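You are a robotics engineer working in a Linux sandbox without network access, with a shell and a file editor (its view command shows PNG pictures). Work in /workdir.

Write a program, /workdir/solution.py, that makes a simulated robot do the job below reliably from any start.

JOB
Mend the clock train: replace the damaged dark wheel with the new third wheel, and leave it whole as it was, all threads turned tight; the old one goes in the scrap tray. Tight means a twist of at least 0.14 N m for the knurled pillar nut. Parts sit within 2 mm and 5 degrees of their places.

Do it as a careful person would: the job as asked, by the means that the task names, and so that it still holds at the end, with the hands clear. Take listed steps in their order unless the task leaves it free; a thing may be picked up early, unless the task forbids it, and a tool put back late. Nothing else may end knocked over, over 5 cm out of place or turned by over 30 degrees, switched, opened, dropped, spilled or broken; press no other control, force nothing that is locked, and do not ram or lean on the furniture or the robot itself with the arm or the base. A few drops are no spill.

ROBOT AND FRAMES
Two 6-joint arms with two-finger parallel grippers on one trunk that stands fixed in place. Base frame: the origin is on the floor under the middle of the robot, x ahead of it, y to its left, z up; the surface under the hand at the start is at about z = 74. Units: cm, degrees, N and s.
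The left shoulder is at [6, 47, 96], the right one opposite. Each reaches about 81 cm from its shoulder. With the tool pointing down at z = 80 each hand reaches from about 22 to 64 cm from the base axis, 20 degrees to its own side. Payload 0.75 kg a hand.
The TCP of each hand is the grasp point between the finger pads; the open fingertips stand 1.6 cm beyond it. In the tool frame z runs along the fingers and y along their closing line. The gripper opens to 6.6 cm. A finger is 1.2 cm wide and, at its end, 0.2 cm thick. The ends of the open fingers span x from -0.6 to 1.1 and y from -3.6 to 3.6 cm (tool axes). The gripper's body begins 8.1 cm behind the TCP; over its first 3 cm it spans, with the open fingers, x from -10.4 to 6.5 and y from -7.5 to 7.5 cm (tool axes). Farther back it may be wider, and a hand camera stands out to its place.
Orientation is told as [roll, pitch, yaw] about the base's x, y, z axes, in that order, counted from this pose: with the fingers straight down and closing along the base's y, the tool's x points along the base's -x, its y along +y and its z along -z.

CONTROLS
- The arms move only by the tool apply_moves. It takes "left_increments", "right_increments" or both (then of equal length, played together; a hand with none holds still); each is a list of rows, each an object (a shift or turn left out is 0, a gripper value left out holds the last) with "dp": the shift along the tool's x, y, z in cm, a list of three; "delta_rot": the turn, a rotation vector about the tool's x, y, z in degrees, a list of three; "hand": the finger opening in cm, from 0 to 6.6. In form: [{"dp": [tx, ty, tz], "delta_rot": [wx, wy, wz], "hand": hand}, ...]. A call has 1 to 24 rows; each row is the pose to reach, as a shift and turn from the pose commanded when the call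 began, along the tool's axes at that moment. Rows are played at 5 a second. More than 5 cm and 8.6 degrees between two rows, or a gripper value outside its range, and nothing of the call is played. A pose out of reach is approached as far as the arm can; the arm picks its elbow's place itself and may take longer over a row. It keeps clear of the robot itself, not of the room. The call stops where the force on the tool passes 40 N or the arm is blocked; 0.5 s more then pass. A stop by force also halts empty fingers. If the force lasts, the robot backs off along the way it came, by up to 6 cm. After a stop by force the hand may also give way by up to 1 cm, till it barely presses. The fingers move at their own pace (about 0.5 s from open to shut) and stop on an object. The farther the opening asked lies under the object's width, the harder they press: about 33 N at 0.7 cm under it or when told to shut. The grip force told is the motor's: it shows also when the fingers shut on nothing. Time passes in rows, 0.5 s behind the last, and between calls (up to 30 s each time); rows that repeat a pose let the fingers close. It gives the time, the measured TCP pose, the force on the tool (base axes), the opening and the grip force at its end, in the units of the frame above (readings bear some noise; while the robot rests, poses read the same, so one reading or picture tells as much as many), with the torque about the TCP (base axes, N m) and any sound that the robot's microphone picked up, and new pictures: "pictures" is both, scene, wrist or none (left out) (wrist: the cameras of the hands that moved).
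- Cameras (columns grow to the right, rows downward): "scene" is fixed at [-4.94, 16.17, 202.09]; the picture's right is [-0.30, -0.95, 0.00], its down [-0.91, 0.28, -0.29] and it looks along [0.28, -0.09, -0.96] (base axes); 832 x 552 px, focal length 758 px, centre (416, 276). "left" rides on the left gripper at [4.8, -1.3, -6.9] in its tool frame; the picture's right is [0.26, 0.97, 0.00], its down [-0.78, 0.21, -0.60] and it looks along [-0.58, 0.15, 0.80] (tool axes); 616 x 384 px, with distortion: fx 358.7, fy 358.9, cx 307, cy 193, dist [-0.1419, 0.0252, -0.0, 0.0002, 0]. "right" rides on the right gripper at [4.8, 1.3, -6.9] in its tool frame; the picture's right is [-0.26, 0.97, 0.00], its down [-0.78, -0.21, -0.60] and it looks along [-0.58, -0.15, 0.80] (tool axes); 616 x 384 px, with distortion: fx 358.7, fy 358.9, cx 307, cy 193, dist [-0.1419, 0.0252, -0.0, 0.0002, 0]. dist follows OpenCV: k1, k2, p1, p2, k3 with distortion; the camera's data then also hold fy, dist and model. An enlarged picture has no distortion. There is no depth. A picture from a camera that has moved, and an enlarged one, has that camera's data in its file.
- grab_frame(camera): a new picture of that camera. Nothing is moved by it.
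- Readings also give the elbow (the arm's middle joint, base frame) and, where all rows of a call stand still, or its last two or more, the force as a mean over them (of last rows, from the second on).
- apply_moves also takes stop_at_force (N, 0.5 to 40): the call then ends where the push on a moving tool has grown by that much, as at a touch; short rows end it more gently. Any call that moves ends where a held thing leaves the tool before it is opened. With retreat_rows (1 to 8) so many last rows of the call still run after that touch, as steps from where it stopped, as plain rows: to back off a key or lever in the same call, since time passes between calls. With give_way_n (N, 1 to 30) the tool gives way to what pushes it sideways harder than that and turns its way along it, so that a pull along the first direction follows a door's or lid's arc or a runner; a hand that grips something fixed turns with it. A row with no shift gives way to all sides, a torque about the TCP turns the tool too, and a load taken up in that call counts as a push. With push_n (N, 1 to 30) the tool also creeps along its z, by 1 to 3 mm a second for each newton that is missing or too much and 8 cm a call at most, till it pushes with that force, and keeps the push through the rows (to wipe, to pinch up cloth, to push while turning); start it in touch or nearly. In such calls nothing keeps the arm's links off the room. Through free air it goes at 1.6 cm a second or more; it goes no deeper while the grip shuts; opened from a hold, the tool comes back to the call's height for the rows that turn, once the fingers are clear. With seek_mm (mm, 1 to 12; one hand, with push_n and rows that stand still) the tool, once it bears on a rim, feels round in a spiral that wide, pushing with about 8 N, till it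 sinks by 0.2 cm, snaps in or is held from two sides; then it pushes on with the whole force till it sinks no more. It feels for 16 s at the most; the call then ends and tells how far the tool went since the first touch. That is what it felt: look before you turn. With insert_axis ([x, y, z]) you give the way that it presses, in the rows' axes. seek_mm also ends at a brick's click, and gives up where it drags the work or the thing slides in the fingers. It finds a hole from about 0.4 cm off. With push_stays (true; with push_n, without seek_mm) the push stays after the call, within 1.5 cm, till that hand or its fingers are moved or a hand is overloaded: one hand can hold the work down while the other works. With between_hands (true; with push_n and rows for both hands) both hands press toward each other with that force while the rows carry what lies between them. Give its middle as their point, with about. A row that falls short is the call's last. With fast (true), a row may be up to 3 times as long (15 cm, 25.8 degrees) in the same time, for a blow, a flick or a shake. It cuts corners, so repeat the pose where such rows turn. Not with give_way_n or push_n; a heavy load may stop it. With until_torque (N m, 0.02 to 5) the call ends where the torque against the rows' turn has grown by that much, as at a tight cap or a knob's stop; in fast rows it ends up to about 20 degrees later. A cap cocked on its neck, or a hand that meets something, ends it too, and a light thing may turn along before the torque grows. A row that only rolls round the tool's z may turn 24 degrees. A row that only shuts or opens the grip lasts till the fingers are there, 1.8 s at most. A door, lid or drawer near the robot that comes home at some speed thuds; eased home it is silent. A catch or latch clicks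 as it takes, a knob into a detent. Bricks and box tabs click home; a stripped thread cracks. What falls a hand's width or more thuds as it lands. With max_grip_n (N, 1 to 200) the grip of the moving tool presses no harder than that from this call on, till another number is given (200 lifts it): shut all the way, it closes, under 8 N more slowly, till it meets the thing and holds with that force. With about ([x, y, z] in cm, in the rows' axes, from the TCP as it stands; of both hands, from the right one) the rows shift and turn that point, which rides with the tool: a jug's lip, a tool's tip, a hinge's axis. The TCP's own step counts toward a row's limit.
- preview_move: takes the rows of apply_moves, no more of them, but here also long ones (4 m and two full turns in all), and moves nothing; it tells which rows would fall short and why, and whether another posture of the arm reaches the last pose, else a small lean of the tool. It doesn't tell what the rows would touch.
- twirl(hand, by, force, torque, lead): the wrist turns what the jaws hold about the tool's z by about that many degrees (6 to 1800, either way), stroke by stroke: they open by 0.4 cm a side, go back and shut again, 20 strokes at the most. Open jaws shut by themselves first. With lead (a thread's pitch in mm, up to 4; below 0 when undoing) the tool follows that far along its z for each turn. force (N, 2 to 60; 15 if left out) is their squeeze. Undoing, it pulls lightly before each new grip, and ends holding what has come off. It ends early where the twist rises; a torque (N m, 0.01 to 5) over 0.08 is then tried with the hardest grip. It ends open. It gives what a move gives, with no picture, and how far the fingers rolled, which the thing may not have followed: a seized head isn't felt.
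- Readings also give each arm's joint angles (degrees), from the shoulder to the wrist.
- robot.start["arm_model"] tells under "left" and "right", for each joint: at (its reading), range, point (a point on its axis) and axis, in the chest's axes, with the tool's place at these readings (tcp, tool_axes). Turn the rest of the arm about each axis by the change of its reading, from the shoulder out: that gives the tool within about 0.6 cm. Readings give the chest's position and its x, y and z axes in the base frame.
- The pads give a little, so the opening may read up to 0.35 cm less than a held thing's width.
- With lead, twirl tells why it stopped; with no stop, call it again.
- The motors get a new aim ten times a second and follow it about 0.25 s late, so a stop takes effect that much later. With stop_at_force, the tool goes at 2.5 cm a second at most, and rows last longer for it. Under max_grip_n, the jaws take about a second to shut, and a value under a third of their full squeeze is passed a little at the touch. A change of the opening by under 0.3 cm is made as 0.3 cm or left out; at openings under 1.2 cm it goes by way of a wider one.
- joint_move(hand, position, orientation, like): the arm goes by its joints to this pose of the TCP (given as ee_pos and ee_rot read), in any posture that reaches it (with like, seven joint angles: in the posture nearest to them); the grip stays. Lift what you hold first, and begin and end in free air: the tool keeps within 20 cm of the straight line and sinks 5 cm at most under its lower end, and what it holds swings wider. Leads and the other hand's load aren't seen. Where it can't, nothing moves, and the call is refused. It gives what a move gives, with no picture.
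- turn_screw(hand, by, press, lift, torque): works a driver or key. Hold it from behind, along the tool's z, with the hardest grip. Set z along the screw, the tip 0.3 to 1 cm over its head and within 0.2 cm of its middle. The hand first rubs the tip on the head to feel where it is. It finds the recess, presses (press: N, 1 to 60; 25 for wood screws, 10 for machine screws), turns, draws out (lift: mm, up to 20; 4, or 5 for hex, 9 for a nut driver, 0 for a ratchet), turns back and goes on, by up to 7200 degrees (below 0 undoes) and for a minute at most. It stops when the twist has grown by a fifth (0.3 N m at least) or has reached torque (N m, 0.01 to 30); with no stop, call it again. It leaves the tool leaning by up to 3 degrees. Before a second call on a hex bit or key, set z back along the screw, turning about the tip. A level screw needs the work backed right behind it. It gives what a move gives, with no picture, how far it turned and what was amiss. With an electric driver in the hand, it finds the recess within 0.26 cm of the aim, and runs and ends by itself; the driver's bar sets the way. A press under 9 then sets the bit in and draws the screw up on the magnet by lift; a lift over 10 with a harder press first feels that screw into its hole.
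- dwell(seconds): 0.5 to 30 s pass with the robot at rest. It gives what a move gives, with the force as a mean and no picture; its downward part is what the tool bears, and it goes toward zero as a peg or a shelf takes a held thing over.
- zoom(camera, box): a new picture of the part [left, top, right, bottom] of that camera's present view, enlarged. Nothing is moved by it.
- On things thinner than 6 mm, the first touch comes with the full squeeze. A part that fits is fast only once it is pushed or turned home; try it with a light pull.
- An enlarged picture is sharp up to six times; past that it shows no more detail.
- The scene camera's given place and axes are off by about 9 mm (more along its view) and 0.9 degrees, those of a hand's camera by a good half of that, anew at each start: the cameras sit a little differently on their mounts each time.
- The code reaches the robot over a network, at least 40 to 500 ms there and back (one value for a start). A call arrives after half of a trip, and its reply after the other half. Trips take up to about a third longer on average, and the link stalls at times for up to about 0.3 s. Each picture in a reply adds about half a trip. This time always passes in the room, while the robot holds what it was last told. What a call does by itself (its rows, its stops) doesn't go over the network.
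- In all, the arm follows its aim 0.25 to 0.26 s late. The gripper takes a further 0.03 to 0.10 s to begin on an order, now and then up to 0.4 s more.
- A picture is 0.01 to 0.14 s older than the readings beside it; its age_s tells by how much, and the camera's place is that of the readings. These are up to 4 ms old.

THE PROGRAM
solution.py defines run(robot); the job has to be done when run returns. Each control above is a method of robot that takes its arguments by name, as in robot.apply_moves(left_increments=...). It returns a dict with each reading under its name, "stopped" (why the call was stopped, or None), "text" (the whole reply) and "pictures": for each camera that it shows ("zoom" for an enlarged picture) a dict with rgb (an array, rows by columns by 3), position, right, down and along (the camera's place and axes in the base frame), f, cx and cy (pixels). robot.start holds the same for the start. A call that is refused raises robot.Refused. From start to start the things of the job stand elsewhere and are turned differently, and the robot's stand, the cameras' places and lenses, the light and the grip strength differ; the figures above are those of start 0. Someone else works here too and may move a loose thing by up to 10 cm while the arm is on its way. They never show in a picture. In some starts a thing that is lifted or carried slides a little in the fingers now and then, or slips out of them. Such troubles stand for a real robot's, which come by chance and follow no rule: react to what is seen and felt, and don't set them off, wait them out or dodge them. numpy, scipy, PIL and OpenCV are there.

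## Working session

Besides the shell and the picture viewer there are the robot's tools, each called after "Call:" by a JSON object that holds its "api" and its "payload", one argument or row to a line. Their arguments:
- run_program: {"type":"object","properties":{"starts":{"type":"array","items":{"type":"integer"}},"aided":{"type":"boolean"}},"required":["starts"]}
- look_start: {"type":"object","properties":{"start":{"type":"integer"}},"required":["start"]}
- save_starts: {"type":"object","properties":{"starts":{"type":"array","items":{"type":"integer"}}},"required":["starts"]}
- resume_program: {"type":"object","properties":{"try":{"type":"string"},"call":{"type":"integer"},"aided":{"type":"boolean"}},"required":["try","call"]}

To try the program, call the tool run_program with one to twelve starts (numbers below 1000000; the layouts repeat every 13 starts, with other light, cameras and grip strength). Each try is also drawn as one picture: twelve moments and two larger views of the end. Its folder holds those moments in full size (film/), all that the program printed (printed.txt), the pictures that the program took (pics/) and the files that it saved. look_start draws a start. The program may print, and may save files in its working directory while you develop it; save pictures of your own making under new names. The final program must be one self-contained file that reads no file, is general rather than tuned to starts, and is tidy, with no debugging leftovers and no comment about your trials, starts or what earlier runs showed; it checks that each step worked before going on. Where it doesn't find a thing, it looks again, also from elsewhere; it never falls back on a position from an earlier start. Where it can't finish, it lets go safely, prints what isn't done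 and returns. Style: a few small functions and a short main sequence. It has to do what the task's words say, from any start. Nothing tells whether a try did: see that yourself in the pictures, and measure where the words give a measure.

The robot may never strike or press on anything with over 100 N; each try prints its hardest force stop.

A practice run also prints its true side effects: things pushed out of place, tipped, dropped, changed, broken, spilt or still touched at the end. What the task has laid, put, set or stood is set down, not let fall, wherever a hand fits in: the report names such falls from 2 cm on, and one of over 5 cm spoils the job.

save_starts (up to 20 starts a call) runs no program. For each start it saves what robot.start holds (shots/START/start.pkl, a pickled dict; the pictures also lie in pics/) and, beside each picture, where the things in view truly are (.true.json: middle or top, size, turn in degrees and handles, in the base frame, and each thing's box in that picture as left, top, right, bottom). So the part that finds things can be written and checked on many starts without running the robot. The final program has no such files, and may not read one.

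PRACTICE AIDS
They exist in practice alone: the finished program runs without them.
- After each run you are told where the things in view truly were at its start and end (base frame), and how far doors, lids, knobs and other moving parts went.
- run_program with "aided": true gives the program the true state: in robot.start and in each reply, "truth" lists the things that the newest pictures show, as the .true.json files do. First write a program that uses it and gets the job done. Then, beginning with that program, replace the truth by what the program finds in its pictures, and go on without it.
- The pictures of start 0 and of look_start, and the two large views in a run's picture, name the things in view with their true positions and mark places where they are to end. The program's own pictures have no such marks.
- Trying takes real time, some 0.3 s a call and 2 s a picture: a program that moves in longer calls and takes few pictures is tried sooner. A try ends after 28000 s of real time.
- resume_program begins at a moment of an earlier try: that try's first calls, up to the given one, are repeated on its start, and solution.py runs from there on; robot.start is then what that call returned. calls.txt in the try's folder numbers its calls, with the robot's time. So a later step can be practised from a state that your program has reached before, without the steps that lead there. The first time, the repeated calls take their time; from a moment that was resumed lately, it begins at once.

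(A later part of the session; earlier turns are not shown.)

```bash
cd /workdir && cat src/50_bench.py src/60_workshop.py
```

```text
# ---------------------------------------------------------------- the things and the table

class Thing:
    """Something on the table: it has a shape, the rests in which it may lie, and a pose once it is found."""
    rests, pose, half_height, wobble, feet, least_edges = (np.eye(4),), None, 0, (1, 1, 8), np.zeros((1, 3)), 50

    def guesses(self, place):
        """The ways in which it may lie at a place."""
        return [spun(azimuth, (*place[:2], TABLE)) @ rest for rest in self.rests for azimuth in self.azimuths]

    def middle(self, pose):
        return carry(pose, UP * self.half_height)

    @property
    def bulk(self):
        """The room that it takes up."""
        return self.shape(UP * 50).moved(self.pose)


class Movement(Thing):
    name, azimuths = 'movement', range(0, 180, 8)

    def __init__(self):
        self.fitted = {'third', 'escape', 'bridge', *PILLARS}

    def shape(self, eye):
        return movement_shape(self.fitted)


class Tray(Thing):
    name, azimuths, floor = 'scrap tray', range(0, 180, 15), .4
    footprint = lattice((-4.5, -5.5, floor), (4.5, 5.5, floor))

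    def shape(self, eye):
        return Shape([('red', slab(5.5, 6.5, .4, 0, 2.4))])

    def holds(self, place):
        return np.all(np.abs(carry(inverse(self.pose), place)[:2]) < (5, 6))

    @property
    def bulk(self):
        walls = [slab(.3, 6.5, .1, 0, 2.4) + (side * 5.2, 0, 0) for side in (-1, 1)]
        walls += [slab(5.5, .3, .1, 0, 2.4) + (0, side * 6.2, 0) for side in (-1, 1)]
        return Shape([('red', solid) for solid in walls + [slab(5.5, 6.5, .4, 0, self.floor)]]).moved(self.pose)


class Part(Thing):
    """A part of the movement, with the ways to hold it. A grasp is the tool's pose in the part's frame.

    Held at one of its leans, the part can be fitted; the other holds only serve to move it. It meets its hole
    or stud at the height entry over its seat, and is clear of all at the height lift. The fingers dig so much
    deeper than the grasp, if nothing is in their way.
    """
    spins = seat_spins = range(0, 360, 15)
    other_holds, twist, sidestep, dig = (), 1.5, 0, 0

    def __init__(self, name, key, movement, place):
        self.name, self.key = name, key
        self.pose = self.seat = movement.pose @ frame(position=place)
        self.fitted = True

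    def grasp(self, spin, lean, height=None):
        point = self.pad_point(lean)
        corner = np.array([.5, FINGERTIP[2] - point[2], 0]) @ heading(90 - abs(lean))
        return tool_pose(UP * (height or self.lowest_hold + corner), spin, lean, point)

    def pad_point(self, lean):
        return FINGERTIP

    def blindness(self, poses):
        """How badly the camera would make the part out over its seat, from each of the tool poses."""
        return 0

    def seen_in(self, hand, view, pose):
        """Its pose, which is about the given one, as the camera of the hand that holds it shows it; or None."""
        view = view.without(fingers_shape(hand.gap).moved(hand.pose))
        return between_pads(view, self.shape, pose, hand.pose, (0, -10, 10))


class Nut(Part):
    """It drops over its stud to the height landing, where the thread begins."""
    shape = staticmethod(nut_shape)
    width, opening, lowest_hold, half_height, least_edges = 2.16, 3.3, .3, .7, 20
    entry, landing, lift, leans, azimuths = STUD_TOP - NUT_SEAT, .6, 3., (0, 15, 23, 30, 37), (0,)
    footprint = circle(1.7, 0)

    def seen_in(self, hand, view, pose):
        """Only its top shows well, which tells the line of sight but neither the distance nor a tilt."""
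        colour, middle = view.colour(carry(pose, circle(.68, 1.4))), carry(pose, UP * 1.4)
        top = Shape([(colour, circle(1, 1.4)), ('no ' + colour, circle(.32, 1.4))]).moved(pose)
        slide, score = best_slide(view, top, view.project(top.points), 25, 1)
        eye = view.pose[:3, 3]
        seen = eye + unit(view.ray(view.project(middle) + slide)) * np.linalg.norm(middle - eye)
        return shifted(pose, seen - middle) if score > .2 else None


class Bridge(Part):
    shape = staticmethod(bridge_shape)
    width, opening, lowest_hold, half_height = 2., 3.4, .05, .2
    entry, lift, leans, azimuths = STUD_TOP - BRIDGE_SEAT, 4.5, (0, 12, 24), range(0, 360, 6)
    spins, seat_spins, twist, dig = (0, 180), (0,), .5, .4
    footprint = np.vstack([lattice((-9.7, -1, 0), (9.7, 1, 0)), lattice((-1, -1.8, 0), (1, 1.8, 0))])

    def seen_in(self, hand, view, pose):
        """Its edges are lost against the brass behind it, but its jewels always show between the fingers."""
        return between_pads(view, jewels_shape, pose, hand.pose, (0, -4, 4, -8, 8, -13, 13, -18, 18))


class Wheel(Part):
    width, opening, half_height, wobble, sidestep = .6, 1.6, 3.3, (10, 10, 10), .2
    entry, lift, leans, azimuths = PLATE_TOP - WHEEL_SEAT, 8., (27, 34, 20), range(0, 360, 20)
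    other_holds = [(lean, None) for lean in (-27, -45, -60, 45, 60)] + [(-88, 1.5), (88, 1.5)]
    footprint = np.vstack([lattice((-3, -.8, 0), (3, .8, 0)), lattice((-1, -2.5, 0), (1.8, 2.5, 0))])

    def __init__(self, name, key, movement, material='brass'):
        super().__init__(name, key, movement, (ARBORS[key], 0, WHEEL_SEAT))
        radius, low, high = DISCS[key]
        self.material, self.lowest_hold = material, high + .5
        self.feet = np.vstack([circle(.15, 0), cylinder(radius, low, high), UP * 6.6])
        self.rests = [self.lying(tilt, height) for tilt, height in (
            (np.degrees(np.arctan2(low, radius - .15)), .13), (np.degrees(np.arctan2(6.6 - high, -radius)), None),
            (30, .1), (45, .1))]

    @staticmethod
    def lying(tilt, height):
        """The wheel tipped over by so much, with its middle over the origin; on its top pivot without a height."""
        axis = turn([0, tilt, 0])[:, 2]
        return frame(turn([0, tilt, 0]), (-3.3 * axis[0], 0, -6.6 * axis[2] if height is None else height))

    def shape(self, eye):
        return wheel_shape(self.key, self.material, eye)

    def pad_point(self, lean):
        """The more the arbor crosses the pads, the farther back it has to lie."""
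        return FINGERTIP - UP * max(abs(lean) - 34, 0) / 100

    def blindness(self, poses):
        """Seen along the train, it has brass behind it."""
        return 1.5 * (poses[:, :3, 1] @ self.seat[:3, 1]) ** 4


class Bench:
    """The table as the scene camera shows it, in square cells: what is free, and how high the rest may stand."""
    CELL, CORNER, SIZE, CLUTTER = .25, np.array([0, -70]), (380, 560), 3.

    def __init__(self, view, movement):
        self.places = np.dstack(np.mgrid[:self.SIZE[0], :self.SIZE[1]]) * self.CELL + self.CORNER
        pixels = view.project(np.dstack([self.places, np.full(self.SIZE, TABLE)]))
        colours, seen = sample(view.rgb, pixels), sample(view.valid, pixels)
        mat, paper = (likeness(colours, name) * seen > .5 for name in ('mat', 'paper'))
        offsets, away = self.places - movement[:2, 3], movement[:2, 1] * np.sign(movement[:2, 1] @ movement[:2, 3])
        self.mat = self.closed(mat, 3)
        self.leaflets = self.slopes(self.closed(paper & (offsets @ away > 6), 5), offsets)

    @staticmethod
    def closed(mask, size):
        return cv2.morphologyEx(mask.astype(np.uint8), cv2.MORPH_CLOSE, np.ones((size, size), np.uint8))

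    def slopes(self, paper, offsets):
        """Each large sheet of paper is taken for a leaflet that rises steeply from its edge nearest the movement."""
        heights = np.zeros(self.SIZE)
        for contour in cv2.findContours(paper, cv2.RETR_EXTERNAL, cv2.CHAIN_APPROX_SIMPLE)[0]:
            if cv2.contourArea(contour) * self.CELL ** 2 > 150:
                inside = self.closed(cv2.fillPoly(np.zeros_like(paper), [contour], 1), 41) > 0
                nearest = offsets[inside][np.linalg.norm(offsets[inside], axis=1).argmin()]
                heights[inside] = np.clip(2.9 * (offsets[inside] - nearest) @ unit(nearest), 1, 28)
        return heights

    def cells(self, points):
        return np.clip((points[..., :2] - self.CORNER) / self.CELL + .5, 0, np.array(self.SIZE) - 1).astype(int)

    def read(self, layer, points):
        cells = self.cells(points)
        return layer[cells[..., 0], cells[..., 1]]

    def update(self, shapes):
        """Takes in the shapes that are known to stand on the table."""
        tops = np.zeros(self.SIZE, np.float32)
        solids = [corners for shape in shapes for _, corners in shape.solids]
        for corners in sorted(solids, key=lambda corners: corners[:, 2].max()):
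            paint(tops, self.cells(corners)[:, ::-1], 0, corners[:, 2].max() - TABLE)
        self.room = cv2.distanceTransform(self.mat * (tops == 0), cv2.DIST_L2, 5) * self.CELL
        self.known = cv2.dilate(np.maximum(tops, self.leaflets), np.ones((3, 3), np.uint8))
        self.rough = cv2.dilate(np.maximum(self.known, self.CLUTTER * (self.room == 0)), np.ones((7, 7), np.uint8))

    def height_over(self, layer, points):
        return np.min(points[..., 2] - self.read(layer, points), -1) - TABLE

    def clearance(self, poses, gap):
        """How high the gripper stands over what is under it, at a pose or at each of several."""
        fingers = self.height_over(self.known, carry(poses, finger_points(round(gap, 1))))
        return np.minimum(fingers, self.height_over(self.rough, carry(poses, GRIPPER_BODY)) - .9)


# ---------------------------------------------------------------- finding things and moving about

class Workshop:
    """Both hands, the things on the table, and the ways to look and to move. One hand works at a time."""
    SEARCH_PLACES = [(x, y) for x in (32, 54) for y in (-24, 0, 24)]

    def __init__(self, robot):
        self.robot, self.busy, self.parts, self.camera_fix = robot, None, [], np.eye(4)
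        self.hands = [Hand(robot, side) for side in ('right', 'left')]
        self.movement, self.tray = Movement(), Tray()

    def survey(self):
        """Finds the movement, the tray and the free mat, and lets each hand learn where it truly is."""
        for hand in self.hands:
            hand.jump(hand.home)
        self.bench = Bench(self.overview(), spun(90, (*np.mean(self.SEARCH_PLACES, 0), TABLE)))
        seen = self.search(self.movement)
        self.movement.pose = spun(bearing(seen[:3, 0]), (*seen[:2, 3], TABLE))
        self.camera_fix = self.movement.pose @ inverse(seen)
        self.tray.pose = self.search(self.tray)
        self.bench = Bench(self.overview(), self.movement.pose)
        self.hands = [hand for hand in self.hands[::-1] if self.calibrate(hand)]
        if not self.hands:
            raise Failed('no hand camera shows the movement')

    def viewpoints(self, hand, target):
        """The poses from which a hand's camera sees a point from afar."""
        self.take_stock()
        point = hand.mount[:3, 3] + 28 * hand.mount[:3, :3] @ unit([0, -.1, 1])
        poses = [tool_pose(target, bearing(target - hand.chain.shoulder) + yaw, lean, point)
                 for lean in (-8, 4, 16) for yaw in (-15, 15, -40, 40)]
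        return [pose for pose in poses if self.allowed(hand, pose, hand.gap, 5, 25)]

    def calibrate(self, hand):
        """Looks at the movement, if need be from several places; tells whether it was made out."""
        for pose in self.viewpoints(hand, carry(self.movement.pose, UP * 4))[:4]:
            self.travel(hand, pose)
            view = hand.picture()
            if hand.find_mount([hand.first_view, view]) and hand.sight(view, self.movement.bulk):
                self.check_direction(view)
                return True
        return False

    def check_direction(self, view):
        """Turns the movement's frame round if the bridge's jewels lie the other way."""
        rings = np.vstack([circle(.3, NUT_SEAT, x) for x in ARBORS.values()])
        self.movement.pose = max((self.movement.pose @ spun(half) for half in (0, 180)),
                                 key=lambda pose: view.share(carry(pose, rings), 'no brass'))

    def loose_parts(self):
        return [part for part in self.parts if not part.fitted and all(hand.part is not part for hand in self.hands)]

    def others(self, thing=None):
        """The shapes of all that stands on the table, but for one thing and what the hands hold."""
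        self.movement.fitted = {part.key for part in self.parts if part.fitted} if self.parts else self.movement.fitted
        things = [self.movement, self.tray] + self.loose_parts()
        shapes = [each.bulk for each in things if each is not thing and each.pose is not None]
        if thing in self.parts and thing.fitted:
            shapes[0] = movement_shape(self.movement.fitted - {thing.key}).moved(self.movement.pose)
        return shapes

    def take_stock(self, thing=None):
        self.bench.update(self.others(thing))

    def scene_view(self, reply):
        view = View(next(iter(reply['pictures'].values())))
        view.pose = self.camera_fix @ view.pose
        return view

    def overview(self):
        self.park()
        return self.scene_view(self.robot.grab_frame(camera='scene'))

    def close_up(self, overview, place, radius=14):
        size = np.array(overview.valid.shape[::-1])
        half = np.minimum(size / size[1] * radius * overview.f / np.linalg.norm(place - overview.pose[:3, 3]), size / 2)
        middle = np.clip(overview.project(place), half, size - half)
        return self.scene_view(self.robot.zoom(camera='scene', box=np.r_[middle - half, middle + half].astype(int).tolist()))

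    def masked(self, view, thing):
        """A view less the things that could be taken for the given one."""
        solids = [solid for shape in self.others(thing) for solid in shape.solids if solid[0] not in ('wood', 'red')]
        return view.without(Shape(solids)) if solids else view

    def spot(self, view, thing, place, reach):
        """The pose of a thing that a view shows within reach of a place, or None."""
        spread = [1, 1, 1.2, 1, 1, 6] if thing is self.movement else [.8, .8, .6, *thing.wobble]
        fit = locate(self.masked(view, thing), thing.shape, thing.guesses(place), reach, spread)
        if fit.support < .5 or fit.count < thing.least_edges:
            return None
        sight_line = thing.middle(fit.pose) - view.pose[:3, 3]
        return fit.pose if thing is self.movement else self.grounded(thing, fit.pose, sight_line)

    def grounded(self, thing, pose, way):
        """The pose slid along a line till the thing rests on the table or in the tray."""
        ground = TABLE + self.tray.floor * (thing is not self.tray and self.tray.holds(thing.middle(pose)))
        return shifted(pose, way * (ground - carry(pose, thing.feet)[:, 2].min()) / way[2])

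    def outlooks(self):
        """The scene camera's view, then the hands' from place to place; each with its places and a closer look."""
        overview = self.overview()
        yield overview, self.SEARCH_PLACES, lambda place: self.close_up(overview, place)
        for place in self.SEARCH_PLACES:
            options = [(hand, pose) for hand in self.hands for pose in self.viewpoints(hand, np.r_[place, TABLE])[:1]]
            if options:
                hand, pose = min(options, key=lambda option: abs(option[0].chain.shoulder[1] - place[1]))
                self.travel(hand, pose)
                view = hand.unhidden(hand.picture())
                yield view, [place], lambda _: view

    def search(self, thing):
        """Looks for a thing all over the table, and gives its pose."""
        for view, places, closer in self.outlooks():
            guesses, tried = [pose for place in places for pose in thing.guesses(place)], []
            for pose in candidates(self.masked(view, thing), thing.shape, guesses, 13):
                place = thing.middle(pose)
                if len(tried) < len(places) + 1 and all(np.linalg.norm(place - other) > 3 for other in tried):
                    tried.append(place)
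                    found = self.spot(closer(place), thing, place, 3)
                    if found is not None:
                        return found
        raise Failed(f'the {thing.name} is nowhere to be seen')

    def review(self):
        """Finds the tray and the loose parts anew, in case they were moved."""
        view = self.overview()
        for thing in [self.tray] + self.loose_parts():
            place = thing.middle(thing.pose)
            seen = self.spot(self.close_up(view, place), thing, place, 2)
            thing.pose = self.search(thing) if seen is None else seen

    def look(self, hand):
        """A picture of a hand's camera; the hand's place is corrected by what it shows of the movement."""
        view = hand.picture()
        hand.sight(view, self.others()[0])
        return view

    def allowed(self, hand, pose, gap, margin=-.1, bend=17):
        """Whether a hand can take a pose with its elbow and wrist bent, and clear of the things and the robot."""
        joints = hand.joints_for(pose) if self.bench.clearance(pose, gap) > margin else None
        return joints is not None and joints[2] > bend and joints[4] > 12 and hand.clear_of_trunk(joints, gap)

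    def raised(self, hand, pose, height):
        """The pose lifted till fingers and load are at a height, and drawn in as far as the arm's length demands."""
        pose = shifted(pose, UP * max(0, height - carry(pose, hand.lowest_points()).min(0)[2]))
        for _ in range(12):
            joints = hand.joints_for(pose)
            if joints is not None and joints[2] > 14:
                break
            pose = shifted(pose, .6 * unit((hand.chain.shoulder - pose[:3, 3]) * [1, 1, 0]))
        return pose

    def lift(self, hand, by):
        hand.line(self.raised(hand, shifted(hand.pose, UP * by), TABLE), speed=1.5)

    def passable(self, hand, start, end):
        """Whether the way between two sets of joint angles leads through free air."""
        points = np.vstack([hand.lowest_points(), GRIPPER_BODY])
        return all(self.bench.height_over(self.bench.rough, carry(hand.pose_at(joints), points)) > 1.2
                   and hand.clear_of_trunk(joints, hand.gap) for joints in np.linspace(start, end, 25)[1:-1])

    def travel(self, hand, goal, gap=None):
        """Takes a hand to a pose: up, over whatever lies between, and down."""
        if self.busy is not hand:
            self.park()
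        self.busy = hand
        self.take_stock()
        for height in (86, 91, 97, 103):
            first, second = (self.raised(hand, pose, height) for pose in (hand.pose, goal))
            up, top = hand.straight(hand.pose, first, hand.joints), hand.joints_for(second)
            down = None if top is None else hand.straight(second, goal, top)
            if up and down and self.passable(hand, up[-1], top):
                return hand.follow(up + [top] + down, gap=gap)
        raise Failed(f'the {hand.side} hand finds no free way')

    def come_over(self, hand, part, goal, gap=None):
        """Takes a hand over a part's place. Leaning over a stud, its camera sees little, so it first looks from farther back."""
        back = shifted(goal, goal[:3, 2] * [-18, -18, 0] + UP)
        on_stud = isinstance(part, Nut) and (part.fitted or hand.part is part)
        if on_stud and angle(goal[:3, 2], -UP) > 10 and self.allowed(hand, back, hand.gap):
            self.travel(hand, back, gap)
            self.look(hand)
        self.travel(hand, goal, gap)

    def park(self):
        """Takes the hand that is at work out of the way."""
        if self.busy:
            self.travel(self.busy, self.busy.home)
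            self.busy = None
```

```bash
cd /workdir && cat src/70_plan.py src/80_steps.py src/90_main.py
```

```text
# ---------------------------------------------------------------- planning
# A hold is (its effort, hand, lean, height): one way to have a part in the fingers, whatever the spin.

HOVER = 4.


def effort(hand, poses):
    """How awkward a tool pose, or each of several, is for an arm; infinite out of its reach."""
    slack = hand.chain.slack(poses)
    twist = wrap(bearing(poses[..., :3, 1].T) - 90 - bearing((poses[..., :3, 3] - hand.chain.shoulder).T))
    lean, roll = np.degrees([np.arccos(-poses[..., 2, 2].clip(-1, 1)), np.arcsin(np.abs(poses[..., 2, 1]).clip(0, 1))])
    return np.where(slack > .5, lean / 40 + (twist / 110) ** 2 + roll / 15 + np.maximum(0, 4 - slack) / 3, np.inf)


def workable(shop, hand, pose, part, rise):
    """Whether a hand can come down on a part from so high."""
    return shop.allowed(hand, pose, part.opening) and shop.allowed(hand, shifted(pose, UP * rise), part.opening, bend=14)


def sweep(shop, hand, nut, lean):
    """The first and the last spin of the widest stroke that a hand can give a nut on its stud."""
    outward = bearing(carry(inverse(nut.seat), hand.chain.shoulder)) + 180
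    runs = [[outward]]
    for spin in outward + np.arange(-160, 161, 10):
        if workable(shop, hand, nut.seat @ nut.grasp(spin, lean), nut, 2.2):
            runs[-1].append(spin)
        else:
            runs.append([spin + 10])
    widest = max(runs, key=len)
    return widest[min(1, len(widest) - 1)], widest[-1]


def seat_poses(shop, hand, part, hold):
    """The tool poses that put a held part on its seat, each with its effort, the easiest first."""
    shop.take_stock(part)
    poses = np.array([part.seat @ spun(spin) @ inverse(hold) for spin in part.seat_spins])
    efforts = effort(hand, poses) + part.blindness(poses)
    for index in np.argsort(efforts):
        if efforts[index] < np.inf and workable(shop, hand, poses[index], part, part.lift):
            yield efforts[index], poses[index]


def fitting_holds(shop, part):
    """The holds in which a part can be taken from its seat or put on it."""
    holds = []
    for hand in shop.hands:
        for rank, lean in enumerate(part.leans):
            if isinstance(part, Nut):
                shop.take_stock(part)
                first, last = sweep(shop, hand, part, lean)
                midway = effort(hand, part.seat @ part.grasp((first + last) / 2, lean))
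                efforts = [600 / (last - first) + lean / 25 + midway] if last - first > 55 else []
            else:
                efforts = [next(seat_poses(shop, hand, part, inverse(part.grasp(spin, lean))), [np.inf])[0] + rank / 2
                           for spin in part.spins[:2]]
            holds += [(min(efforts), hand, lean, None)] if min(efforts, default=np.inf) < np.inf else []
    if not holds:
        raise Failed(f'the seat of the {part.name} is out of reach')
    return sorted(holds, key=lambda hold: hold[0])


def grasps(shop, part, pose, holds, spins):
    """Each hold and grasp with which a part can be taken from a pose, the easiest first."""
    options = [(hold, part.grasp(spin, *hold[2:])) for hold in holds for spin in spins]
    efforts = [hold[0] + effort(hold[1], pose @ grasp) for hold, grasp in options]
    for index in np.argsort(efforts):
        hold, grasp = options[index]
        if efforts[index] < np.inf and workable(shop, hold[1], pose @ grasp, part, part.lift if pose is part.seat else HOVER):
            yield hold, grasp


def lying_poses(shop, part, in_tray):
    """All poses in which a part could be laid in the tray, or on free mat; and the room that each leaves around it."""
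    bench, poses, rooms = shop.bench, [], []
    free = np.insert(bench.places[::6, ::6][bench.room[::6, ::6] > 1], 2, TABLE, axis=1)
    places = carry(shop.tray.pose, [UP * shop.tray.floor]) if in_tray else free
    for azimuth in bearing(shop.movement.pose[:3, 0]) + np.arange(0, 360, 15):
        room = bench.read(bench.room, places[:, None] + carry(spun(azimuth), part.footprint)).min(1) + in_tray
        poses += [spun(azimuth, place) @ part.rests[0] for place in places[room > .6]]
        rooms += list(room[room > .6])
    return np.reshape(poses, (-1, 4, 4)), np.array(rooms)


def resting_pose(shop, hand, part, grasp, holds):
    """Where a hand best lays a part: on the mat, for one of the holds to take it again; without any, in the tray."""
    shop.take_stock(part)
    lying, rooms = lying_poses(shop, part, not holds)
    drawbacks = .4 / rooms.clip(0, 4) + np.linalg.norm((lying - part.seat)[:, :2, 3], axis=1) / 20
    if holds:
        drawbacks += np.min([extra + effort(other, lying @ part.grasp(half, lean, height))
                             for extra, other, lean, height in holds for half in (0, 180)], 0)
    poses = np.concatenate([lying @ spun(half - yaw_of(grasp)) for half in (0, 180)])
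    fingertips = carry(poses @ grasp, finger_points(part.opening))[..., 2].min(1)
    poses[:, 2, 3] += np.clip(TABLE - fingertips, 0, 1)
    efforts = effort(hand, poses @ grasp) + np.tile(drawbacks, 2)
    order = np.argsort(efforts)[:np.isfinite(efforts).sum()]
    for batch in np.array_split(order, len(order) // 200 + 1):
        for index in batch[shop.bench.clearance(poses[batch] @ grasp, part.opening) > -.1][:12]:
            if workable(shop, hand, poses[index] @ grasp, part, HOVER) and (
                    not holds or any(grasps(shop, part, lying[index % len(lying)], holds, (0, 180)))):
                return poses[index]
    return None


def first_move(shop, part, holds, next_holds):
    """A hand and grasp, of the holds, with which a part can be taken and then laid for the next holds; or None."""
    shop.take_stock(part)
    useless = []
    for hold, grasp in grasps(shop, part, part.pose, holds, part.spins):
        if hold not in useless and resting_pose(shop, hold[1], part, grasp, next_holds) is not None:
            return hold[1], grasp
        useless.append(hold)
    return None


# ---------------------------------------------------------------- taking and laying down

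def approach(shop, hand, part, grasp):
    """Brings the open fingers over a part and looks; gives the grasp as it then is, or None to plan anew."""
    shop.come_over(hand, part, shifted(part.pose @ grasp, UP * HOVER), gap=part.opening + (0 if part.fitted else 2.5))
    view = shop.look(hand)
    if part.fitted:
        return grasp
    seen = shop.spot(hand.unhidden(view), part, part.middle(part.pose), 4)
    part.pose = shop.search(part) if seen is None else seen
    shop.take_stock(part)
    fingers = shifted(hand.pose, -UP * HOVER)
    grasp = min((spun(spin) @ grasp for spin in part.spins), key=lambda g: np.abs(difference(part.pose @ g, fingers)).sum())
    miss = difference(part.pose @ grasp, fingers)
    near = np.linalg.norm(miss[:3]) < 3 and np.linalg.norm(miss[3:]) < 20
    return grasp if seen is not None and near and workable(shop, hand, part.pose @ grasp, part, HOVER) else None


def close_on(hand, part, grasp):
    """Lowers the fingers round a part and shuts them; tells whether they have it."""
    goal = part.pose @ grasp
    hand.line(shifted(goal, UP * 2.5), speed=2, gap=part.opening)
    hand.line(goal, speed=1, free=False)
    hand.settle(goal, across=.12, height=.1, tries=3)
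    if part.dig:
        hand.line(shifted(goal, -UP * part.dig), speed=.2, free=False)
    hand.grip(0)
    if abs(hand.gap - part.width + .07) > .25:
        hand.grip(part.opening)
        hand.line(shifted(goal, UP * HOVER))
        return False
    hand.seize(part, grasp)
    return True


def take(shop, hand, part, grasp):
    """Takes a part up from where it is; tells whether the hand has it."""
    grasp = approach(shop, hand, part, grasp)
    if grasp is None or not close_on(hand, part, grasp):
        return False
    if part.fitted and isinstance(part, Nut):
        unscrew(shop, hand, part)
    else:
        hand.line(shifted(hand.pose, UP * 1.5), speed=.5)
        shop.lift(hand, (part.lift if part.fitted else HOVER) - 1.5)
    part.fitted = False
    hand.gauge(shop.look(hand))
    return True


def sink(hand, goal, heights, push=3.):
    """Goes down toward a pose, height by height, till the tool bears on something; tells whether it did."""
    hand.line(shifted(goal, UP * heights[0]), speed=1, free=False)
    unloaded = hand.force[2]
    for height in heights[1:]:
        hand.line(shifted(goal, UP * height), speed=.3, free=False)
        if hand.force[2] - unloaded > push:
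            return True
    return False


def let_go(shop, hand, part, pose):
    part.pose, hand.part = pose, None
    hand.grip(part.opening)
    shop.lift(hand, HOVER)


def place_is_free(shop, view, part, pose):
    """Whether a view shows the tray, or bare mat, where a part is to lie."""
    place = part.middle(pose)
    if shop.tray.holds(place):
        return view.share(carry(shop.tray.pose, shop.tray.footprint), 'red') > .8
    return view.share(carry(spun(bearing(pose[:3, 0]), (*place[:2], TABLE)), part.footprint), 'mat') > .85


def lay(shop, hand, holds):
    """Sets the held part down on the mat, for one of the holds to take it again; without any, in the tray."""
    part = hand.part
    for last_try in (False, False, True):
        pose = resting_pose(shop, hand, part, inverse(hand.hold), holds)
        if pose is None:
            raise Failed(f'there is no place to lay the {part.name}')
        shop.travel(hand, shifted(pose @ inverse(hand.hold), UP * HOVER))
        view = shop.look(hand)
        hand.gauge(view)
        if last_try or place_is_free(shop, hand.unhidden(view), part, pose):
            break
        shop.review()
    sink(hand, pose @ inverse(hand.hold), np.r_[.7, .15:-.9:-.25])
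    let_go(shop, hand, part, shop.grounded(part, pose, UP))


def bring(shop, part, next_holds):
    """Lays a part on the mat so that one of the next holds can take it; without any, in the tray."""
    for _ in range(5):
        holds = fitting_holds(shop, part) if part.fitted else [
            (0, hand, *way) for hand in shop.hands for way in [(lean, None) for lean in part.leans] + list(part.other_holds)]
        move = first_move(shop, part, holds, next_holds)
        if move is None:
            raise Failed(f'the {part.name} cannot be taken from where it is')
        if take(shop, move[0], part, move[1]):
            return lay(shop, move[0], next_holds)
    raise Failed(f'the {part.name} could not be picked up')


def fetch(shop, part):
    """Takes a loose part in a hold in which it can be fitted, if need be after laying it elsewhere; gives the hand."""
    holds = fitting_holds(shop, part)
    for _ in range(7):
        shop.take_stock(part)
        hold, grasp = next(grasps(shop, part, part.pose, holds, part.spins), (None, None))
        if hold is None:
            bring(shop, part, holds)
        elif take(shop, hold[1], part, grasp):
            return hold[1]
    raise Failed(f'the {part.name} could not be picked up')


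# ---------------------------------------------------------------- fitting

PECKS = [(0, 0), (0, 0), (.12, 0), (-.12, 0), (0, .12), (0, -.12), (.22, .1), (-.22, -.1), (.22, -.1), (-.22, .1)]


def line_up(shop, hand, seat, across):
    """Brings the held part just over a seat, after a last look; gives the tool's pose with the part on it."""
    part = hand.part
    hand.line(shifted(seat, UP * (part.entry + .7)) @ inverse(hand.hold), speed=1.5)
    hand.gauge(shop.look(hand))
    goal = seat @ inverse(hand.hold)
    hand.settle(shifted(goal, UP * (part.entry + .45)), hand.hold[:3, 3], across, height=.2, twist=part.twist)
    return goal


def peck(shop, hand, seat):
    """Sinks the held part toward a seat; gives how high over the seat it comes to bear."""
    sink(hand, line_up(shop, hand, seat, .05), np.arange(hand.part.entry + .2, -.25, -.22), 4)
    return (hand.pose @ hand.hold - seat)[2, 3]


def find_holes(shop, hand, seat):
    """Lowers the held wheel or bridge, here and there, till it goes in; tells whether it did.

    The camera tells little of how far off the part is. The first touch beside the hole makes up for that.
    """
    part = hand.part
    ways = np.array([heading(yaw_of(hand.pose) + quarter) for quarter in (0, 90)])
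    for count, offset in enumerate(PECKS):
        rise = peck(shop, hand, shifted(seat, offset @ ways))
        if rise < .3:
            return True
        if count == 0 and abs(rise - part.entry) < .35:
            sight_line = hand.pose[:3, :3] @ (hand.hold - hand.mount)[:3, 3]
            seat = shifted(seat, sight_line * (rise - part.entry) / sight_line[2])
        hand.line(shifted(hand.pose, UP * (part.entry + .5 - rise)), speed=.5, free=False)
    return False


def find_stud(shop, hand, seat):
    """Feels the held nut onto its stud; tells whether it seems to sit there. The arm yields outward as it presses."""
    nut, inward = hand.part, unit((hand.chain.shoulder - seat[:3, 3]) * [1, 1, 0])
    goal = line_up(shop, hand, shifted(seat, .15 * inward), .08)
    hand.line(shifted(goal, UP * (nut.entry + .1)), speed=.3, free=False)
    hand.play([hand.aim] * 2, push_n=5, seek_mm=4, insert_axis=(-hand.reading[2, :3]).tolist())
    miss = (hand.pose @ hand.hold - seat)[:3, 3]
    return np.linalg.norm(miss[:2]) < .55 and -.35 < miss[2] < nut.entry


def insert(shop, hand):
    """Lowers the held part till it is in its hole or on its studs, and keeps hold of it; tells whether it went in."""
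    part = hand.part
    goal = next(seat_poses(shop, hand, part, hand.hold), (None, None))[1]
    if goal is None:
        return False
    seat, aside = goal @ hand.hold, part.sidestep * shop.movement.pose[:3, 0]
    shop.come_over(hand, part, shifted(goal, aside + UP * part.lift))
    hand.gauge(shop.look(hand))
    hand.line(shifted(seat, aside + UP * (part.entry + 1.2)) @ inverse(hand.hold), speed=1.5)
    if (find_stud if isinstance(part, Nut) else find_holes)(shop, hand, seat):
        return True
    shop.lift(hand, part.lift - (hand.pose @ hand.hold - seat)[2, 3])
    return False


def fit(shop, part):
    """Fetches a loose part and puts it in its place; a nut is turned tight."""
    for _ in range(3):
        hand = fetch(shop, part)
        if insert(shop, hand) and (not isinstance(part, Nut) or screw_on(shop, hand, part)):
            let_go(shop, hand, part, part.seat)
            part.fitted = True
            return
        lay(shop, hand, fitting_holds(shop, part))
    raise Failed(f'the {part.name} does not go into its place')


# ---------------------------------------------------------------- threads

class Wrench:
    """A hand that turns a nut on its stud, stroke by stroke. rise is how high the nut stands over its seat."""
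    PITCH, EASY_GRIP, TWIST_PER_NEWTON = .1, 1.7, .0095

    def __init__(self, shop, hand, nut, rise):
        self.hand, self.nut, self.rise, self.turns = hand, nut, rise, 0
        self.lean = min(nut.leans, key=lambda lean: abs(lean - angle(hand.pose[:3, 2], -UP)))
        shop.take_stock(nut)
        self.ends = sweep(shop, hand, nut, self.lean)
        self.full_twist = np.clip(self.TWIST_PER_NEWTON * hand.squeeze, .16, .24)
        hand.part = None

    @property
    def spin(self):
        return self.ends[0] + (yaw_of(inverse(self.nut.seat) @ self.hand.pose) - self.ends[0] + 15) % 360 - 15

    def pose(self, spin, rise):
        return shifted(self.nut.seat @ self.nut.grasp(spin, self.lean), UP * rise)

    def height(self):
        """How far the pads stand over where they hold a seated nut."""
        return carry(self.hand.pose - self.pose(0, 0), FINGERTIP)[2]

    def swing(self, spin, gap, first_rise, last_rise, pace=None, **options):
        """Sets the fingers to a gap and swings to a spin, from one height to another; tells whether it got there."""
        hand, count = self.hand, int(abs(spin - self.spin) / (pace or (17 if self.lean else 23))) + 2
        path = [hand.joints]
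        for station in np.linspace((self.spin, first_rise), (spin, last_rise), count)[1:]:
            path.append(hand.joints_for(self.pose(*station), path[-1]))
            if path[-1] is None:
                raise Failed(f'the {self.nut.name} is out of reach')
        aims = hand.aims_along(path, 1.5)
        return hand.play([hand.aim] + aims + aims[-1:], gap, fast=True, **options)

    def go_back(self, spin):
        """Swings the open fingers to a spin, and learns from where they come to rest."""
        hand, goal = self.hand, self.pose(spin, self.rise)
        self.swing(spin, self.nut.opening, self.rise, self.rise)
        hand.lag += .5 * np.clip(hand.joints_for(goal, hand.joints) - hand.joints, -.6, .6)
        hand.settle(goal, across=.2, height=.2, twist=3, tries=2)

    def stroke(self, spin, gap=0, press=0., **options):
        """Grips the nut and turns it to a spin, following its thread; tells whether it got there."""
        start, rise = self.spin, self.rise - press
        done = self.swing(spin, gap, rise, rise + (spin - start) / 360 * self.PITCH, **options)
        if abs(self.hand.gap - self.nut.width) > .4:
            raise Lost(f'the {self.nut.name} is not between the fingers')
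        self.hand.feel(FINGERTIP, self.nut.seat[:3, 3] + UP * (self.rise + self.nut.half_height))
        self.turns += abs(self.spin - start) / 360
        self.rise = np.clip(self.rise + (self.spin - start) / 360 * self.PITCH, 0, self.nut.landing)
        return done

    def comes_off(self):
        """Pulls at the gripped nut. If that lifts it off its stud, it is in the hand from then on."""
        hand, nut, start, height = self.hand, self.nut, self.hand.pose, self.height()
        for pull in (.8, 1.4, 2):
            hand.line(shifted(start, UP * pull), speed=.7, free=False)
            if self.height() - height > .5:
                nut.pose = shifted(nut.seat, UP * (nut.landing + self.height() - height))
                hand.seize(nut, nut.grasp(self.spin, self.lean))
                return True
            if hand.force[2] < -9:
                break
        hand.line(start, free=False)
        return False

    def tighten(self):
        """Turns on slowly with the full grip; tells whether the twist came up well past what is asked."""
        self.go_back(min(self.spin + 45, self.ends[1]))
        return not self.stroke(self.spin - 45, pace=2.5, until_torque=self.full_twist)


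def unscrew(shop, hand, nut):
    """Undoes the gripped nut till a pull lifts it off its stud, and keeps hold of it."""
    wrench = Wrench(shop, hand, nut, 0)
    hand.feel(FINGERTIP, nut.middle(nut.seat))
    if wrench.ends[1] - wrench.spin > 120:
        wrench.stroke(wrench.spin + 80)
    while wrench.turns < 12:
        wrench.stroke(wrench.ends[1])
        if wrench.turns > 5.9 and wrench.comes_off():
            return
        wrench.go_back(wrench.ends[0])
    raise Failed(f'the {nut.name} does not come off')


def screw_on(shop, hand, nut):
    """Turns the nut, which rests on its stud, down and tight. If its thread does not take, it stays in the hand."""
    wrench = Wrench(shop, hand, nut, nut.landing)
    press = nut.landing - wrench.height() + .2
    wrench.stroke(min(wrench.spin + 30, wrench.ends[1]), press=press)
    wrench.stroke(wrench.ends[0], press=press)
    if wrench.comes_off():
        return False
    for _ in range(int(9 * 360 / np.ptp(wrench.ends))):
        wrench.go_back(wrench.ends[1])
        free = wrench.stroke(wrench.ends[0], wrench.EASY_GRIP, until_torque=.1)
        if wrench.turns > (7.5 if free else 4.5) and wrench.tighten():
            return True
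    raise Failed(f'the {nut.name} does not turn tight')


# ---------------------------------------------------------------- the job

def list_parts(shop):
    """The nuts, the bridge, the escape wheel and the damaged wheel in the order in which they come out; the new wheel."""
    movement = shop.movement
    shop.parts = [Nut(f'{end} pillar nut', x, movement, (x, 0, NUT_SEAT)) for end, x in zip(('first', 'second'), PILLARS)]
    shop.parts += [Bridge('train bridge', 'bridge', movement, (0, 0, BRIDGE_SEAT)), Wheel('escape wheel', 'escape', movement),
                   Wheel('damaged wheel', 'third', movement, 'dark'), Wheel('new wheel', 'third', movement)]
    new = shop.parts[-1]
    new.fitted, new.pose = False, None
    new.pose = shop.search(new)
    return shop.parts


def take_out(shop, part):
    bring(shop, part, fitting_holds(shop, part))


def scrap(shop, part):
    """Lays a part in the tray and looks whether it is there."""
    for _ in range(3):
        bring(shop, part, None)
        shop.review()
        if shop.tray.holds(part.middle(part.pose)):
            return
    raise Failed(f'the {part.name} does not stay in the tray')


def back_off(shop):
    """Opens the hand that is at work, and lifts it clear."""
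    hand = shop.busy
    hand.part = None
    hand.grip(max(hand.gap + 1, 2) if hand.gap < 3 else hand.gap)
    hand.line(shop.raised(hand, hand.pose, 86), speed=1.5, free=False)


def persist(shop, step, part):
    """Does a step; where the part slips away, finds it again and begins anew."""
    for _ in range(3):
        try:
            return step(shop, part)
        except Lost as trouble:
            print(f'Trying again: {trouble}.')
            back_off(shop)
            part.fitted = False
            try:
                part.pose = shop.search(part)
            except Failed:
                part.fitted, part.pose = True, part.seat
    raise Failed(f'the {part.name} keeps slipping away')


def leave_off(shop):
    """Lays down what is held, and takes the hand out of the way."""
    hand = shop.busy
    if hand and hand.part:
        hand.line(shop.raised(hand, hand.pose, 86), speed=1.5, free=False)
        lay(shop, hand, [(0, hand, lean, None) for lean in hand.part.leans])
    elif hand:
        back_off(shop)
    shop.park()


def run(robot):
    shop, undone = Workshop(robot), ['find the parts and mend the train']
    try:
        shop.survey()
        first_nut, second_nut, bridge, escape, damaged, new = list_parts(shop)
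        steps = [(take_out, part) for part in (first_nut, second_nut, bridge, escape)] + [(scrap, damaged)]
        steps += [(fit, part) for part in (new, escape, bridge, second_nut, first_nut)]
        undone = [f'{step.__name__.replace("_", " ")} the {part.name}' for step, part in steps]
        for step, part in steps:
            persist(shop, step, part)
            undone.pop(0)
        shop.park()
    except (Failed, robot.Refused) as trouble:
        print(f'Stopped: {trouble}. Not done: {", ".join(undone) or "park the hand"}.')
        with contextlib.suppress(Failed, robot.Refused):
            leave_off(shop)
```

```bash
cd /workdir && cat dev/t_common.py dev/t11.py dev/env.py dev/sum.py dev/sub.py; wc -l dev/fake.py
```

```text
import pickle, time
np.set_printoptions(precision=2, suppress=True, linewidth=200)
class Count:
    def __init__(s, robot, n=0): s.__dict__.update(r=robot, n=n, start=robot.start, Refused=robot.Refused, last=robot.start, truth={})
    def __getattr__(s, k):
        f = getattr(s.r, k)
        def g(**kw):
            s.n += 1; r = f(**kw)
            if 'time' in r: s.last = r
            if 'pictures' in r and r['pictures']: s.truth = r.get('truth', [])
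            x = [l for l in r['text'].split('\n') if not l.startswith(('left', 'right', 'chest', 'time'))]
            if 'first touch: ' in r['text']: s.went = eval(r['text'].split('first touch: ')[1].split(']')[0] + ']')
            if x and k not in ('grab_frame', 'zoom'): print('   >>', ' | '.join(x).replace('; the commanded pose is now the measured one', '')[:200])
            return r
        return g
class Pk(pickle.Pickler):
    def persistent_id(s, o):
        if isinstance(o, Count): return 'robot'
        if isinstance(o, (Fit, View)): return 'none'
        if isinstance(o, type) and o.__name__ in globals() and globals()[o.__name__] is o and o.__module__ == Hand.__module__: return 'cls:' + o.__name__
def checkpoint(robot, name, obj):
    with open(name + '.ck', 'wb') as f: Pk(f).dump((robot.n, obj))
    print('CHECKPOINT', name, 'call', robot.n, 't', robot.last['time'])
def restore(robot, path):
    class U(pickle.Unpickler):
        def persistent_load(s, i): return robot if i == 'robot' else None if i == 'none' else globals()[i[4:]]
    robot.n, obj = U(open('/workdir/runs/' + path + '.ck', 'rb')).load(); return obj
KEEP = [0]
def keep(tag, view, **k):
    KEEP[0] += 1
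    pickle.dump(dict(tag=tag, rgb=view.rgb.astype(np.uint8), valid=view.valid, f=view.f, centre=view.centre, vpose=view.pose, **k), open('k%03d_%s.pkl' % (KEEP[0], tag), 'wb'))
    return KEEP[0]
def tr(robot, *names): return [(*t['centre'], t['yaw'], t['tilt']) for t in robot.truth if any(n in t['name'] for n in names) and 'centre' in t]
def trp(h, part):
    T = tr(h.robot, *short(part)); c = part.middle(h.pose @ h.hold); W = h.robot.W if 'W' in h.robot.__dict__ else None
    if not T or W is None: return ''
    t = min(T, key=lambda t: np.linalg.norm(carry(W, t[:3]) - c)); return 'err(tool) %s tilt %s' % (h.pose[:3, :3].T @ (carry(W, t[:3]) - c), t[4])
def short(p): return {'new': ['third'], 'damaged': ['damaged'], 'escape': ['escape'], 'train': ['bridge']}.get(p.name.split()[0], ['nut'])
def wrapm(owner, name):
    def deco(w):
        f = getattr(owner, name) if not isinstance(owner, dict) else owner[name]
        def g(*a, **k): return w(f, *a, **k)
        if isinstance(owner, dict): owner[name] = g
        else: setattr(owner, name, g)
    return deco
FITS = []
@wrapm(Fit, '__init__')
def _(f, s, *a, **k): f(s, *a, **k); FITS.append(s); del FITS[:-8]
@wrapm(Hand, 'sight')
def _(f, h, view, shape):
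    FITS.clear(); before = h.pose; ok = f(h, view, shape); fit = max(FITS, key=lambda e: e.merit)
    n = keep('look', view, side=h.side, pose=h.pose, mount=h.mount, gap=h.gap, hold=h.hold, part=h.part and h.part.name, solids=shape.solids, truth=h.robot.truth)
    print('  sight k%d' % n, h.side[0], 't', h.robot.last['time'], ok, difference(h.pose, before), 'sup %.2f n %d' % (fit.support, fit.count), 'sd', np.sqrt(np.diag(fit.doubt))[:3]); return ok
@wrapm(Hand, 'find_mount')
def _(f, h, views):
    FITS.clear(); before = h.mount; ok = f(h, views); print('  mount', h.side, ok, difference(h.mount, before), 'sup %.2f' % max(e.support for e in FITS)); return ok
@wrapm(Hand, 'gauge')
def _(f, h, view, *a):
    FITS.clear(); before = h.hold; ok = f(h, view, *a); fit = max(FITS, key=lambda e: e.merit) if FITS else None; P = h.pose @ h.hold
    print('  gauge', ok, difference(h.hold, before), 'at', h.hold[:3, 3], 'sup %.2f n %d' % (fit.support, fit.count) if fit else '', 'tilt %.1f' % angle(P[:3, 2], UP), trp(h, h.part)); return ok
@wrapm(Workshop, 'spot')
def _(f, w, view, thing, place, *a):
    FITS.clear(); t = time.process_time(); pose = f(w, view, thing, place, *a); fit = max(FITS, key=lambda e: e.merit)
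    n = keep('spot', view, name=thing.name, place=place, fitpose=fit.pose, others=[s.solids for s in w.others(thing)], truth=w.robot.truth)
    print('  spot k%d' % n, thing.name, pose is not None, thing.middle(fit.pose), 'az %.0f tilt %.0f' % (bearing(fit.pose[:3, 2 if 'wheel' in thing.name else 0]), angle(fit.pose[:3, 2], UP)), 'sup %.2f n %d cpu %.1f' % (fit.support, fit.count, time.process_time() - t)); return pose
def state(h, tag, G=None, P=FINGERTIP):
    print(tag, 't', h.robot.last['time'], carry(h.pose, P) - (0 if G is None else carry(G, P)), 'gap', h.gap, h.squeeze, 'F', h.force, 'T', h.torque)
@wrapm(globals(), 'peck')
def _(f, w, h, seat):
    r = f(w, h, seat); v = h.picture(); n = keep('peck', v, side=h.side, pose=h.pose, mount=h.mount, gap=h.gap, hold=h.hold, part=h.part.name, seat=seat, truth=h.robot.truth)
    print(' PECK k%d' % n, 'aim', carry(inverse(h.part.seat), seat[:3, 3]), 'is', carry(inverse(h.part.seat), (h.pose @ h.hold)[:3, 3]), 'rise %.2f' % r, trp(h, h.part)); return r
@wrapm(Hand, 'settle')
def _(f, h, goal, point=FINGERTIP, *a, **k):
    t = h.robot.last['time']; r = f(h, goal, point, *a, **k); print('  settle', r, carry(h.pose, point) - carry(goal, point), difference(h.pose, goal)[3:], 'dt %.1f' % (h.robot.last['time'] - t)); return r
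@wrapm(Wrench, 'stroke')
def _(f, s, *a, **k):
    h = s.hand; b = s.height() - s.rise; off = carry(inverse(s.pose(s.spin, s.rise)) @ h.pose, FINGERTIP) - FINGERTIP
    try: return f(s, *a, **k)
    finally: print('   stroke t', h.robot.last['time'], 'turns %.2f rise %.2f before %.2f after %.2f' % (s.turns, s.rise, b, s.height() - s.rise), off[:2], 'F', h.force, 'Tz', h.torque[2], h.gap, h.squeeze, getattr(h, 'felt', ''))
@wrapm(Wrench, 'comes_off')
def _(f, s):
    b = s.height(); log = []; line = s.hand.line
    def spy(*a, **k): line(*a, **k); log.append('%.2f/%.0fN' % (s.height() - b, s.hand.force[2]))
    s.hand.line = spy
    try: r = f(s)
    finally: del s.hand.line
    print('   pull', r, log); return r
@wrapm(Wrench, 'tighten')
def _(f, s):
    near = lambda: (s.hand.picture(), min(tr(s.hand.robot, 'nut') or [(0, 0)], key=lambda t: np.linalg.norm(t[:2] - s.nut.seat[:2, 3])))[1]
    b = near(); r = f(s); print('   tighten', r, s.full_twist, 'T', s.hand.torque, 'axial %.2f' % (s.hand.torque @ -s.hand.pose[:3, 2]), b, near()); return r
@wrapm(globals(), 'persist')
def _(f, w, step, part):
    print('==', step.__name__, part.name, 't', w.robot.last['time'], time.strftime('%H:%M')); f(w, step, part); checkpoint(w.robot, '%s%d' % (step.__name__, w.parts.index(part)), w)
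@wrapm(globals(), 'fetch')
def _(f, w, part):
    h = w.busy if w.busy and w.busy.part is part else f(w, part); checkpoint(w.robot, 'held%d' % w.parts.index(part), w); return h
main = run
def go_on(robot, path, steps):
    w = restore(robot, path)
    for step, i in steps: persist(w, step, w.parts[i])
    w.park()
FITS_ALL = [(fit, i) for i in (5, 3, 2, 1, 0)]
@wrapm(Hand, 'feel')
def _(f, h, point, place):
    b = h.pose; m = (place - carry(b, point)) @ b[:3, 1]; f(h, point, place); h.felt = '%.2f>%.2f' % (m, (place - carry(h.pose, point)) @ b[:3, 1])
@wrapm(Hand, 'play')
def _(f, h, aims, *a, **k):
    if 'seek_mm' not in k: return f(h, aims, *a, **k)
    out = unit((h.part.seat[:3, 3] - h.chain.shoulder) * [1, 1, 0]); B = np.array([out, np.cross(UP, out), UP])
    where = lambda: B @ (h.pose @ h.hold - h.part.seat)[:3, 3]
    print(' SEEK from', where(), 'F', h.force, 'lag', (h.aim - h.joints)[:3]); t = h.robot.last['time']; h.robot.went = None
    r = f(h, aims, *a, **k); h.robot.grab_frame(camera=h.side)
    print('   touch', where() - B @ h.robot.went if h.robot.went else None, 'end', where(), 'dt %.1f' % (h.robot.last['time'] - t), 'stopped', not r, 'F', h.force, trp(h, h.part)); return r
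@wrapm(Hand, 'stay')
def _(f, h):
    p, t = h.pose, h.robot.last['time']; f(h); print('   stay', difference(h.pose, p)[:3], 'dt %.1f' % (h.robot.last['time'] - t), 'F', h.force)

def logged(test):
    def run(robot):
        import traceback, sys
        with open('log.txt', 'w', buffering=1) as f, contextlib.redirect_stdout(f):
            try: test(Count(robot))
            except Exception: traceback.print_exc(file=f); print('CRASH')
        print(*[l[:150] for l in open('log.txt') if l.startswith(('CRASH', 'Stopped', 'Trying', 'LOST'))])
    return run
@wrapm(globals(), 'list_parts')
def _(f, w):
    b = [t for t in w.robot.start.get('truth', []) if t['name'] == 'train bridge']
    if b: w.robot.W = w.movement.pose @ inverse(spun(b[0]['yaw'], (*b[0]['centre'][:2], 74)))
    return f(w)
run = logged(main)
import sys,pickle,json,glob,time
sys.path.insert(0,'/workdir/dev')
import build
exec(compile(build.src,'sol','exec'))
from mont import mont
from plot import plot
np.set_printoptions(precision=2,suppress=True,linewidth=200)
def draw(fit,k=0,z=1,crop=0):
    view,shape,corners=fit.terms[k]; o,e,s=fit.matches[k]
    im=cv2.resize(view.rgb.astype(np.uint8),None,fx=z,fy=z,interpolation=cv2.INTER_CUBIC); at=o.at(view.pixels(corners(fit.x)))
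    m=np.abs(np.sum((at-e)*o.normal,1))
    for p,ss,mm in zip(at,s,m):
        cv2.circle(im,tuple(np.round(((p+.5)*z-.5)*8).astype(int).tolist()),10,(0,255,0) if ss>.5 and mm<1.5 else (255,0,0) if ss>.5 else (0,80,255),-1,cv2.LINE_AA,3)
    if crop and len(at): im=cv2.getRectSubPix(im,(crop,crop),tuple(((at.min(0)+at.max(0))/2*z).tolist()))
    return im
def wire(view,shape,z=1,im=None):
    if im is None: im=cv2.resize(view.rgb.astype(np.uint8),None,fx=z,fy=z,interpolation=cv2.INTER_CUBIC)
    for m,c in shape.solids:
        h=cv2.convexHull((((view.project(c)+.5)*z-.5).clip(-5000,5000)*8).astype(np.int32)); cv2.polylines(im,[h],True,(0,255,255),1,cv2.LINE_AA,3)
    return im
def rpose(r,h): return frame(Rotation.from_euler('xyz',r[h+'_ee_rot'],degrees=True).as_matrix()@TOOL_DOWN,r[h+'_ee_pos'])
def kview(k,fingers=True):
    v=View.__new__(View); v.rgb=k['rgb'].astype(np.float32); v.valid=k['valid']; v.f=k['f']; v.centre=k['centre']; v.contrasts={}
    v.pose=k['pose']@k['mount'] if 'mount' in k else k['vpose']
    return v.without(fingers_shape(k['gap']).moved(k['pose'])) if fingers and 'mount' in k else v
def shot(s):
    st=pickle.load(open(f'/workdir/shots/{s}/start.pkl','rb')); T=json.load(open(f'/workdir/shots/{s}/pics/000_scene.true.json'))['things']
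    b=[t for t in T if t['name']=='train bridge'][0]; return st,T,spun(b['yaw'],b['centre'][:2]+[74])
def K(run,n): return pickle.load(open(glob.glob(f'/workdir/runs/{run}/k{n:03d}_*.pkl')[0],'rb'))
def kv(k):
    v=View.__new__(View); v.rgb=k['rgb'].astype(np.float32); v.valid=k['valid']; v.f=k['f']; v.centre=k['centre']; v.contrasts={}; v.pose=k['vpose']; return v
def savepng(ims,name,cols=2,size=None):
    size=size or ims[0].shape[1::-1]; ims=[cv2.resize(np.asarray(i).astype(np.uint8),size,interpolation=cv2.INTER_AREA) for i in ims]
    while len(ims)%cols: ims.append(np.zeros_like(ims[0]))
    cv2.imwrite('/tmp/'+name+'.png',np.vstack([np.hstack(ims[i:i+cols]) for i in range(0,len(ims),cols)])[...,::-1])
def loadck(path):
    class U(pickle.Unpickler):
        def persistent_load(s, i): return None if i in('robot','none') else globals()[i[4:]]
    return U(open('/workdir/runs/' + path + '.ck', 'rb')).load()[1]
"""Short summary of a batch: python3 dev/sum.py RUN"""
import sys,glob,re
for d in sorted(glob.glob(f'/workdir/runs/{int(sys.argv[1]):03d}_start*')):
    out=[]; L=open(d+'/log.txt').read().split('\n')
    for l in L:
        if l.startswith('== '): w=l.split(); out.append(f'\n  [{w[1][:4]} {w[2]} {float(w[-2]):.0f} {w[-1]}]' if w[2]=='first' and 'take' in w[1] or w[2]=='new' else f'[{w[1][:4]} {w[2]} {float(w[-2]):.0f}]')
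        elif 'PECK' in l: out.append('p'+re.search(r'rise (\S+)',l)[1])
        elif l.startswith('   touch'): out.append('seek'+re.sub(r'\s+',' ',l.split('end ')[1].split(' stopped')[0]))
        elif 'gauge False' in l: out.append('g!')
        elif 'sight' in l and 'False' in l: out.append('s!')
        elif 'spot' in l and 'False' in l: out.append('o!')
        elif 'tighten' in l: out.append('T' if 'True' in l else 'T!')
        elif l.startswith('   pull'): out.append('off' if 'True' in l else 'held')
        elif 'heard' in l: out.append('<'+l.split('heard: ')[1].split('|')[0].strip()+'>')
        elif l.startswith(('Trying','Stopped','CRASH')): out.append('**'+l[:110]+'**')
    print(d.split('/')[-1],*out)
def sub(path,a,b):
    path='/workdir/'+path; s=open(path).read(); assert s.count(a)==1,(path,a,s.count(a)); open(path,'w').write(s.replace(a,b))
65 dev/fake.py
```

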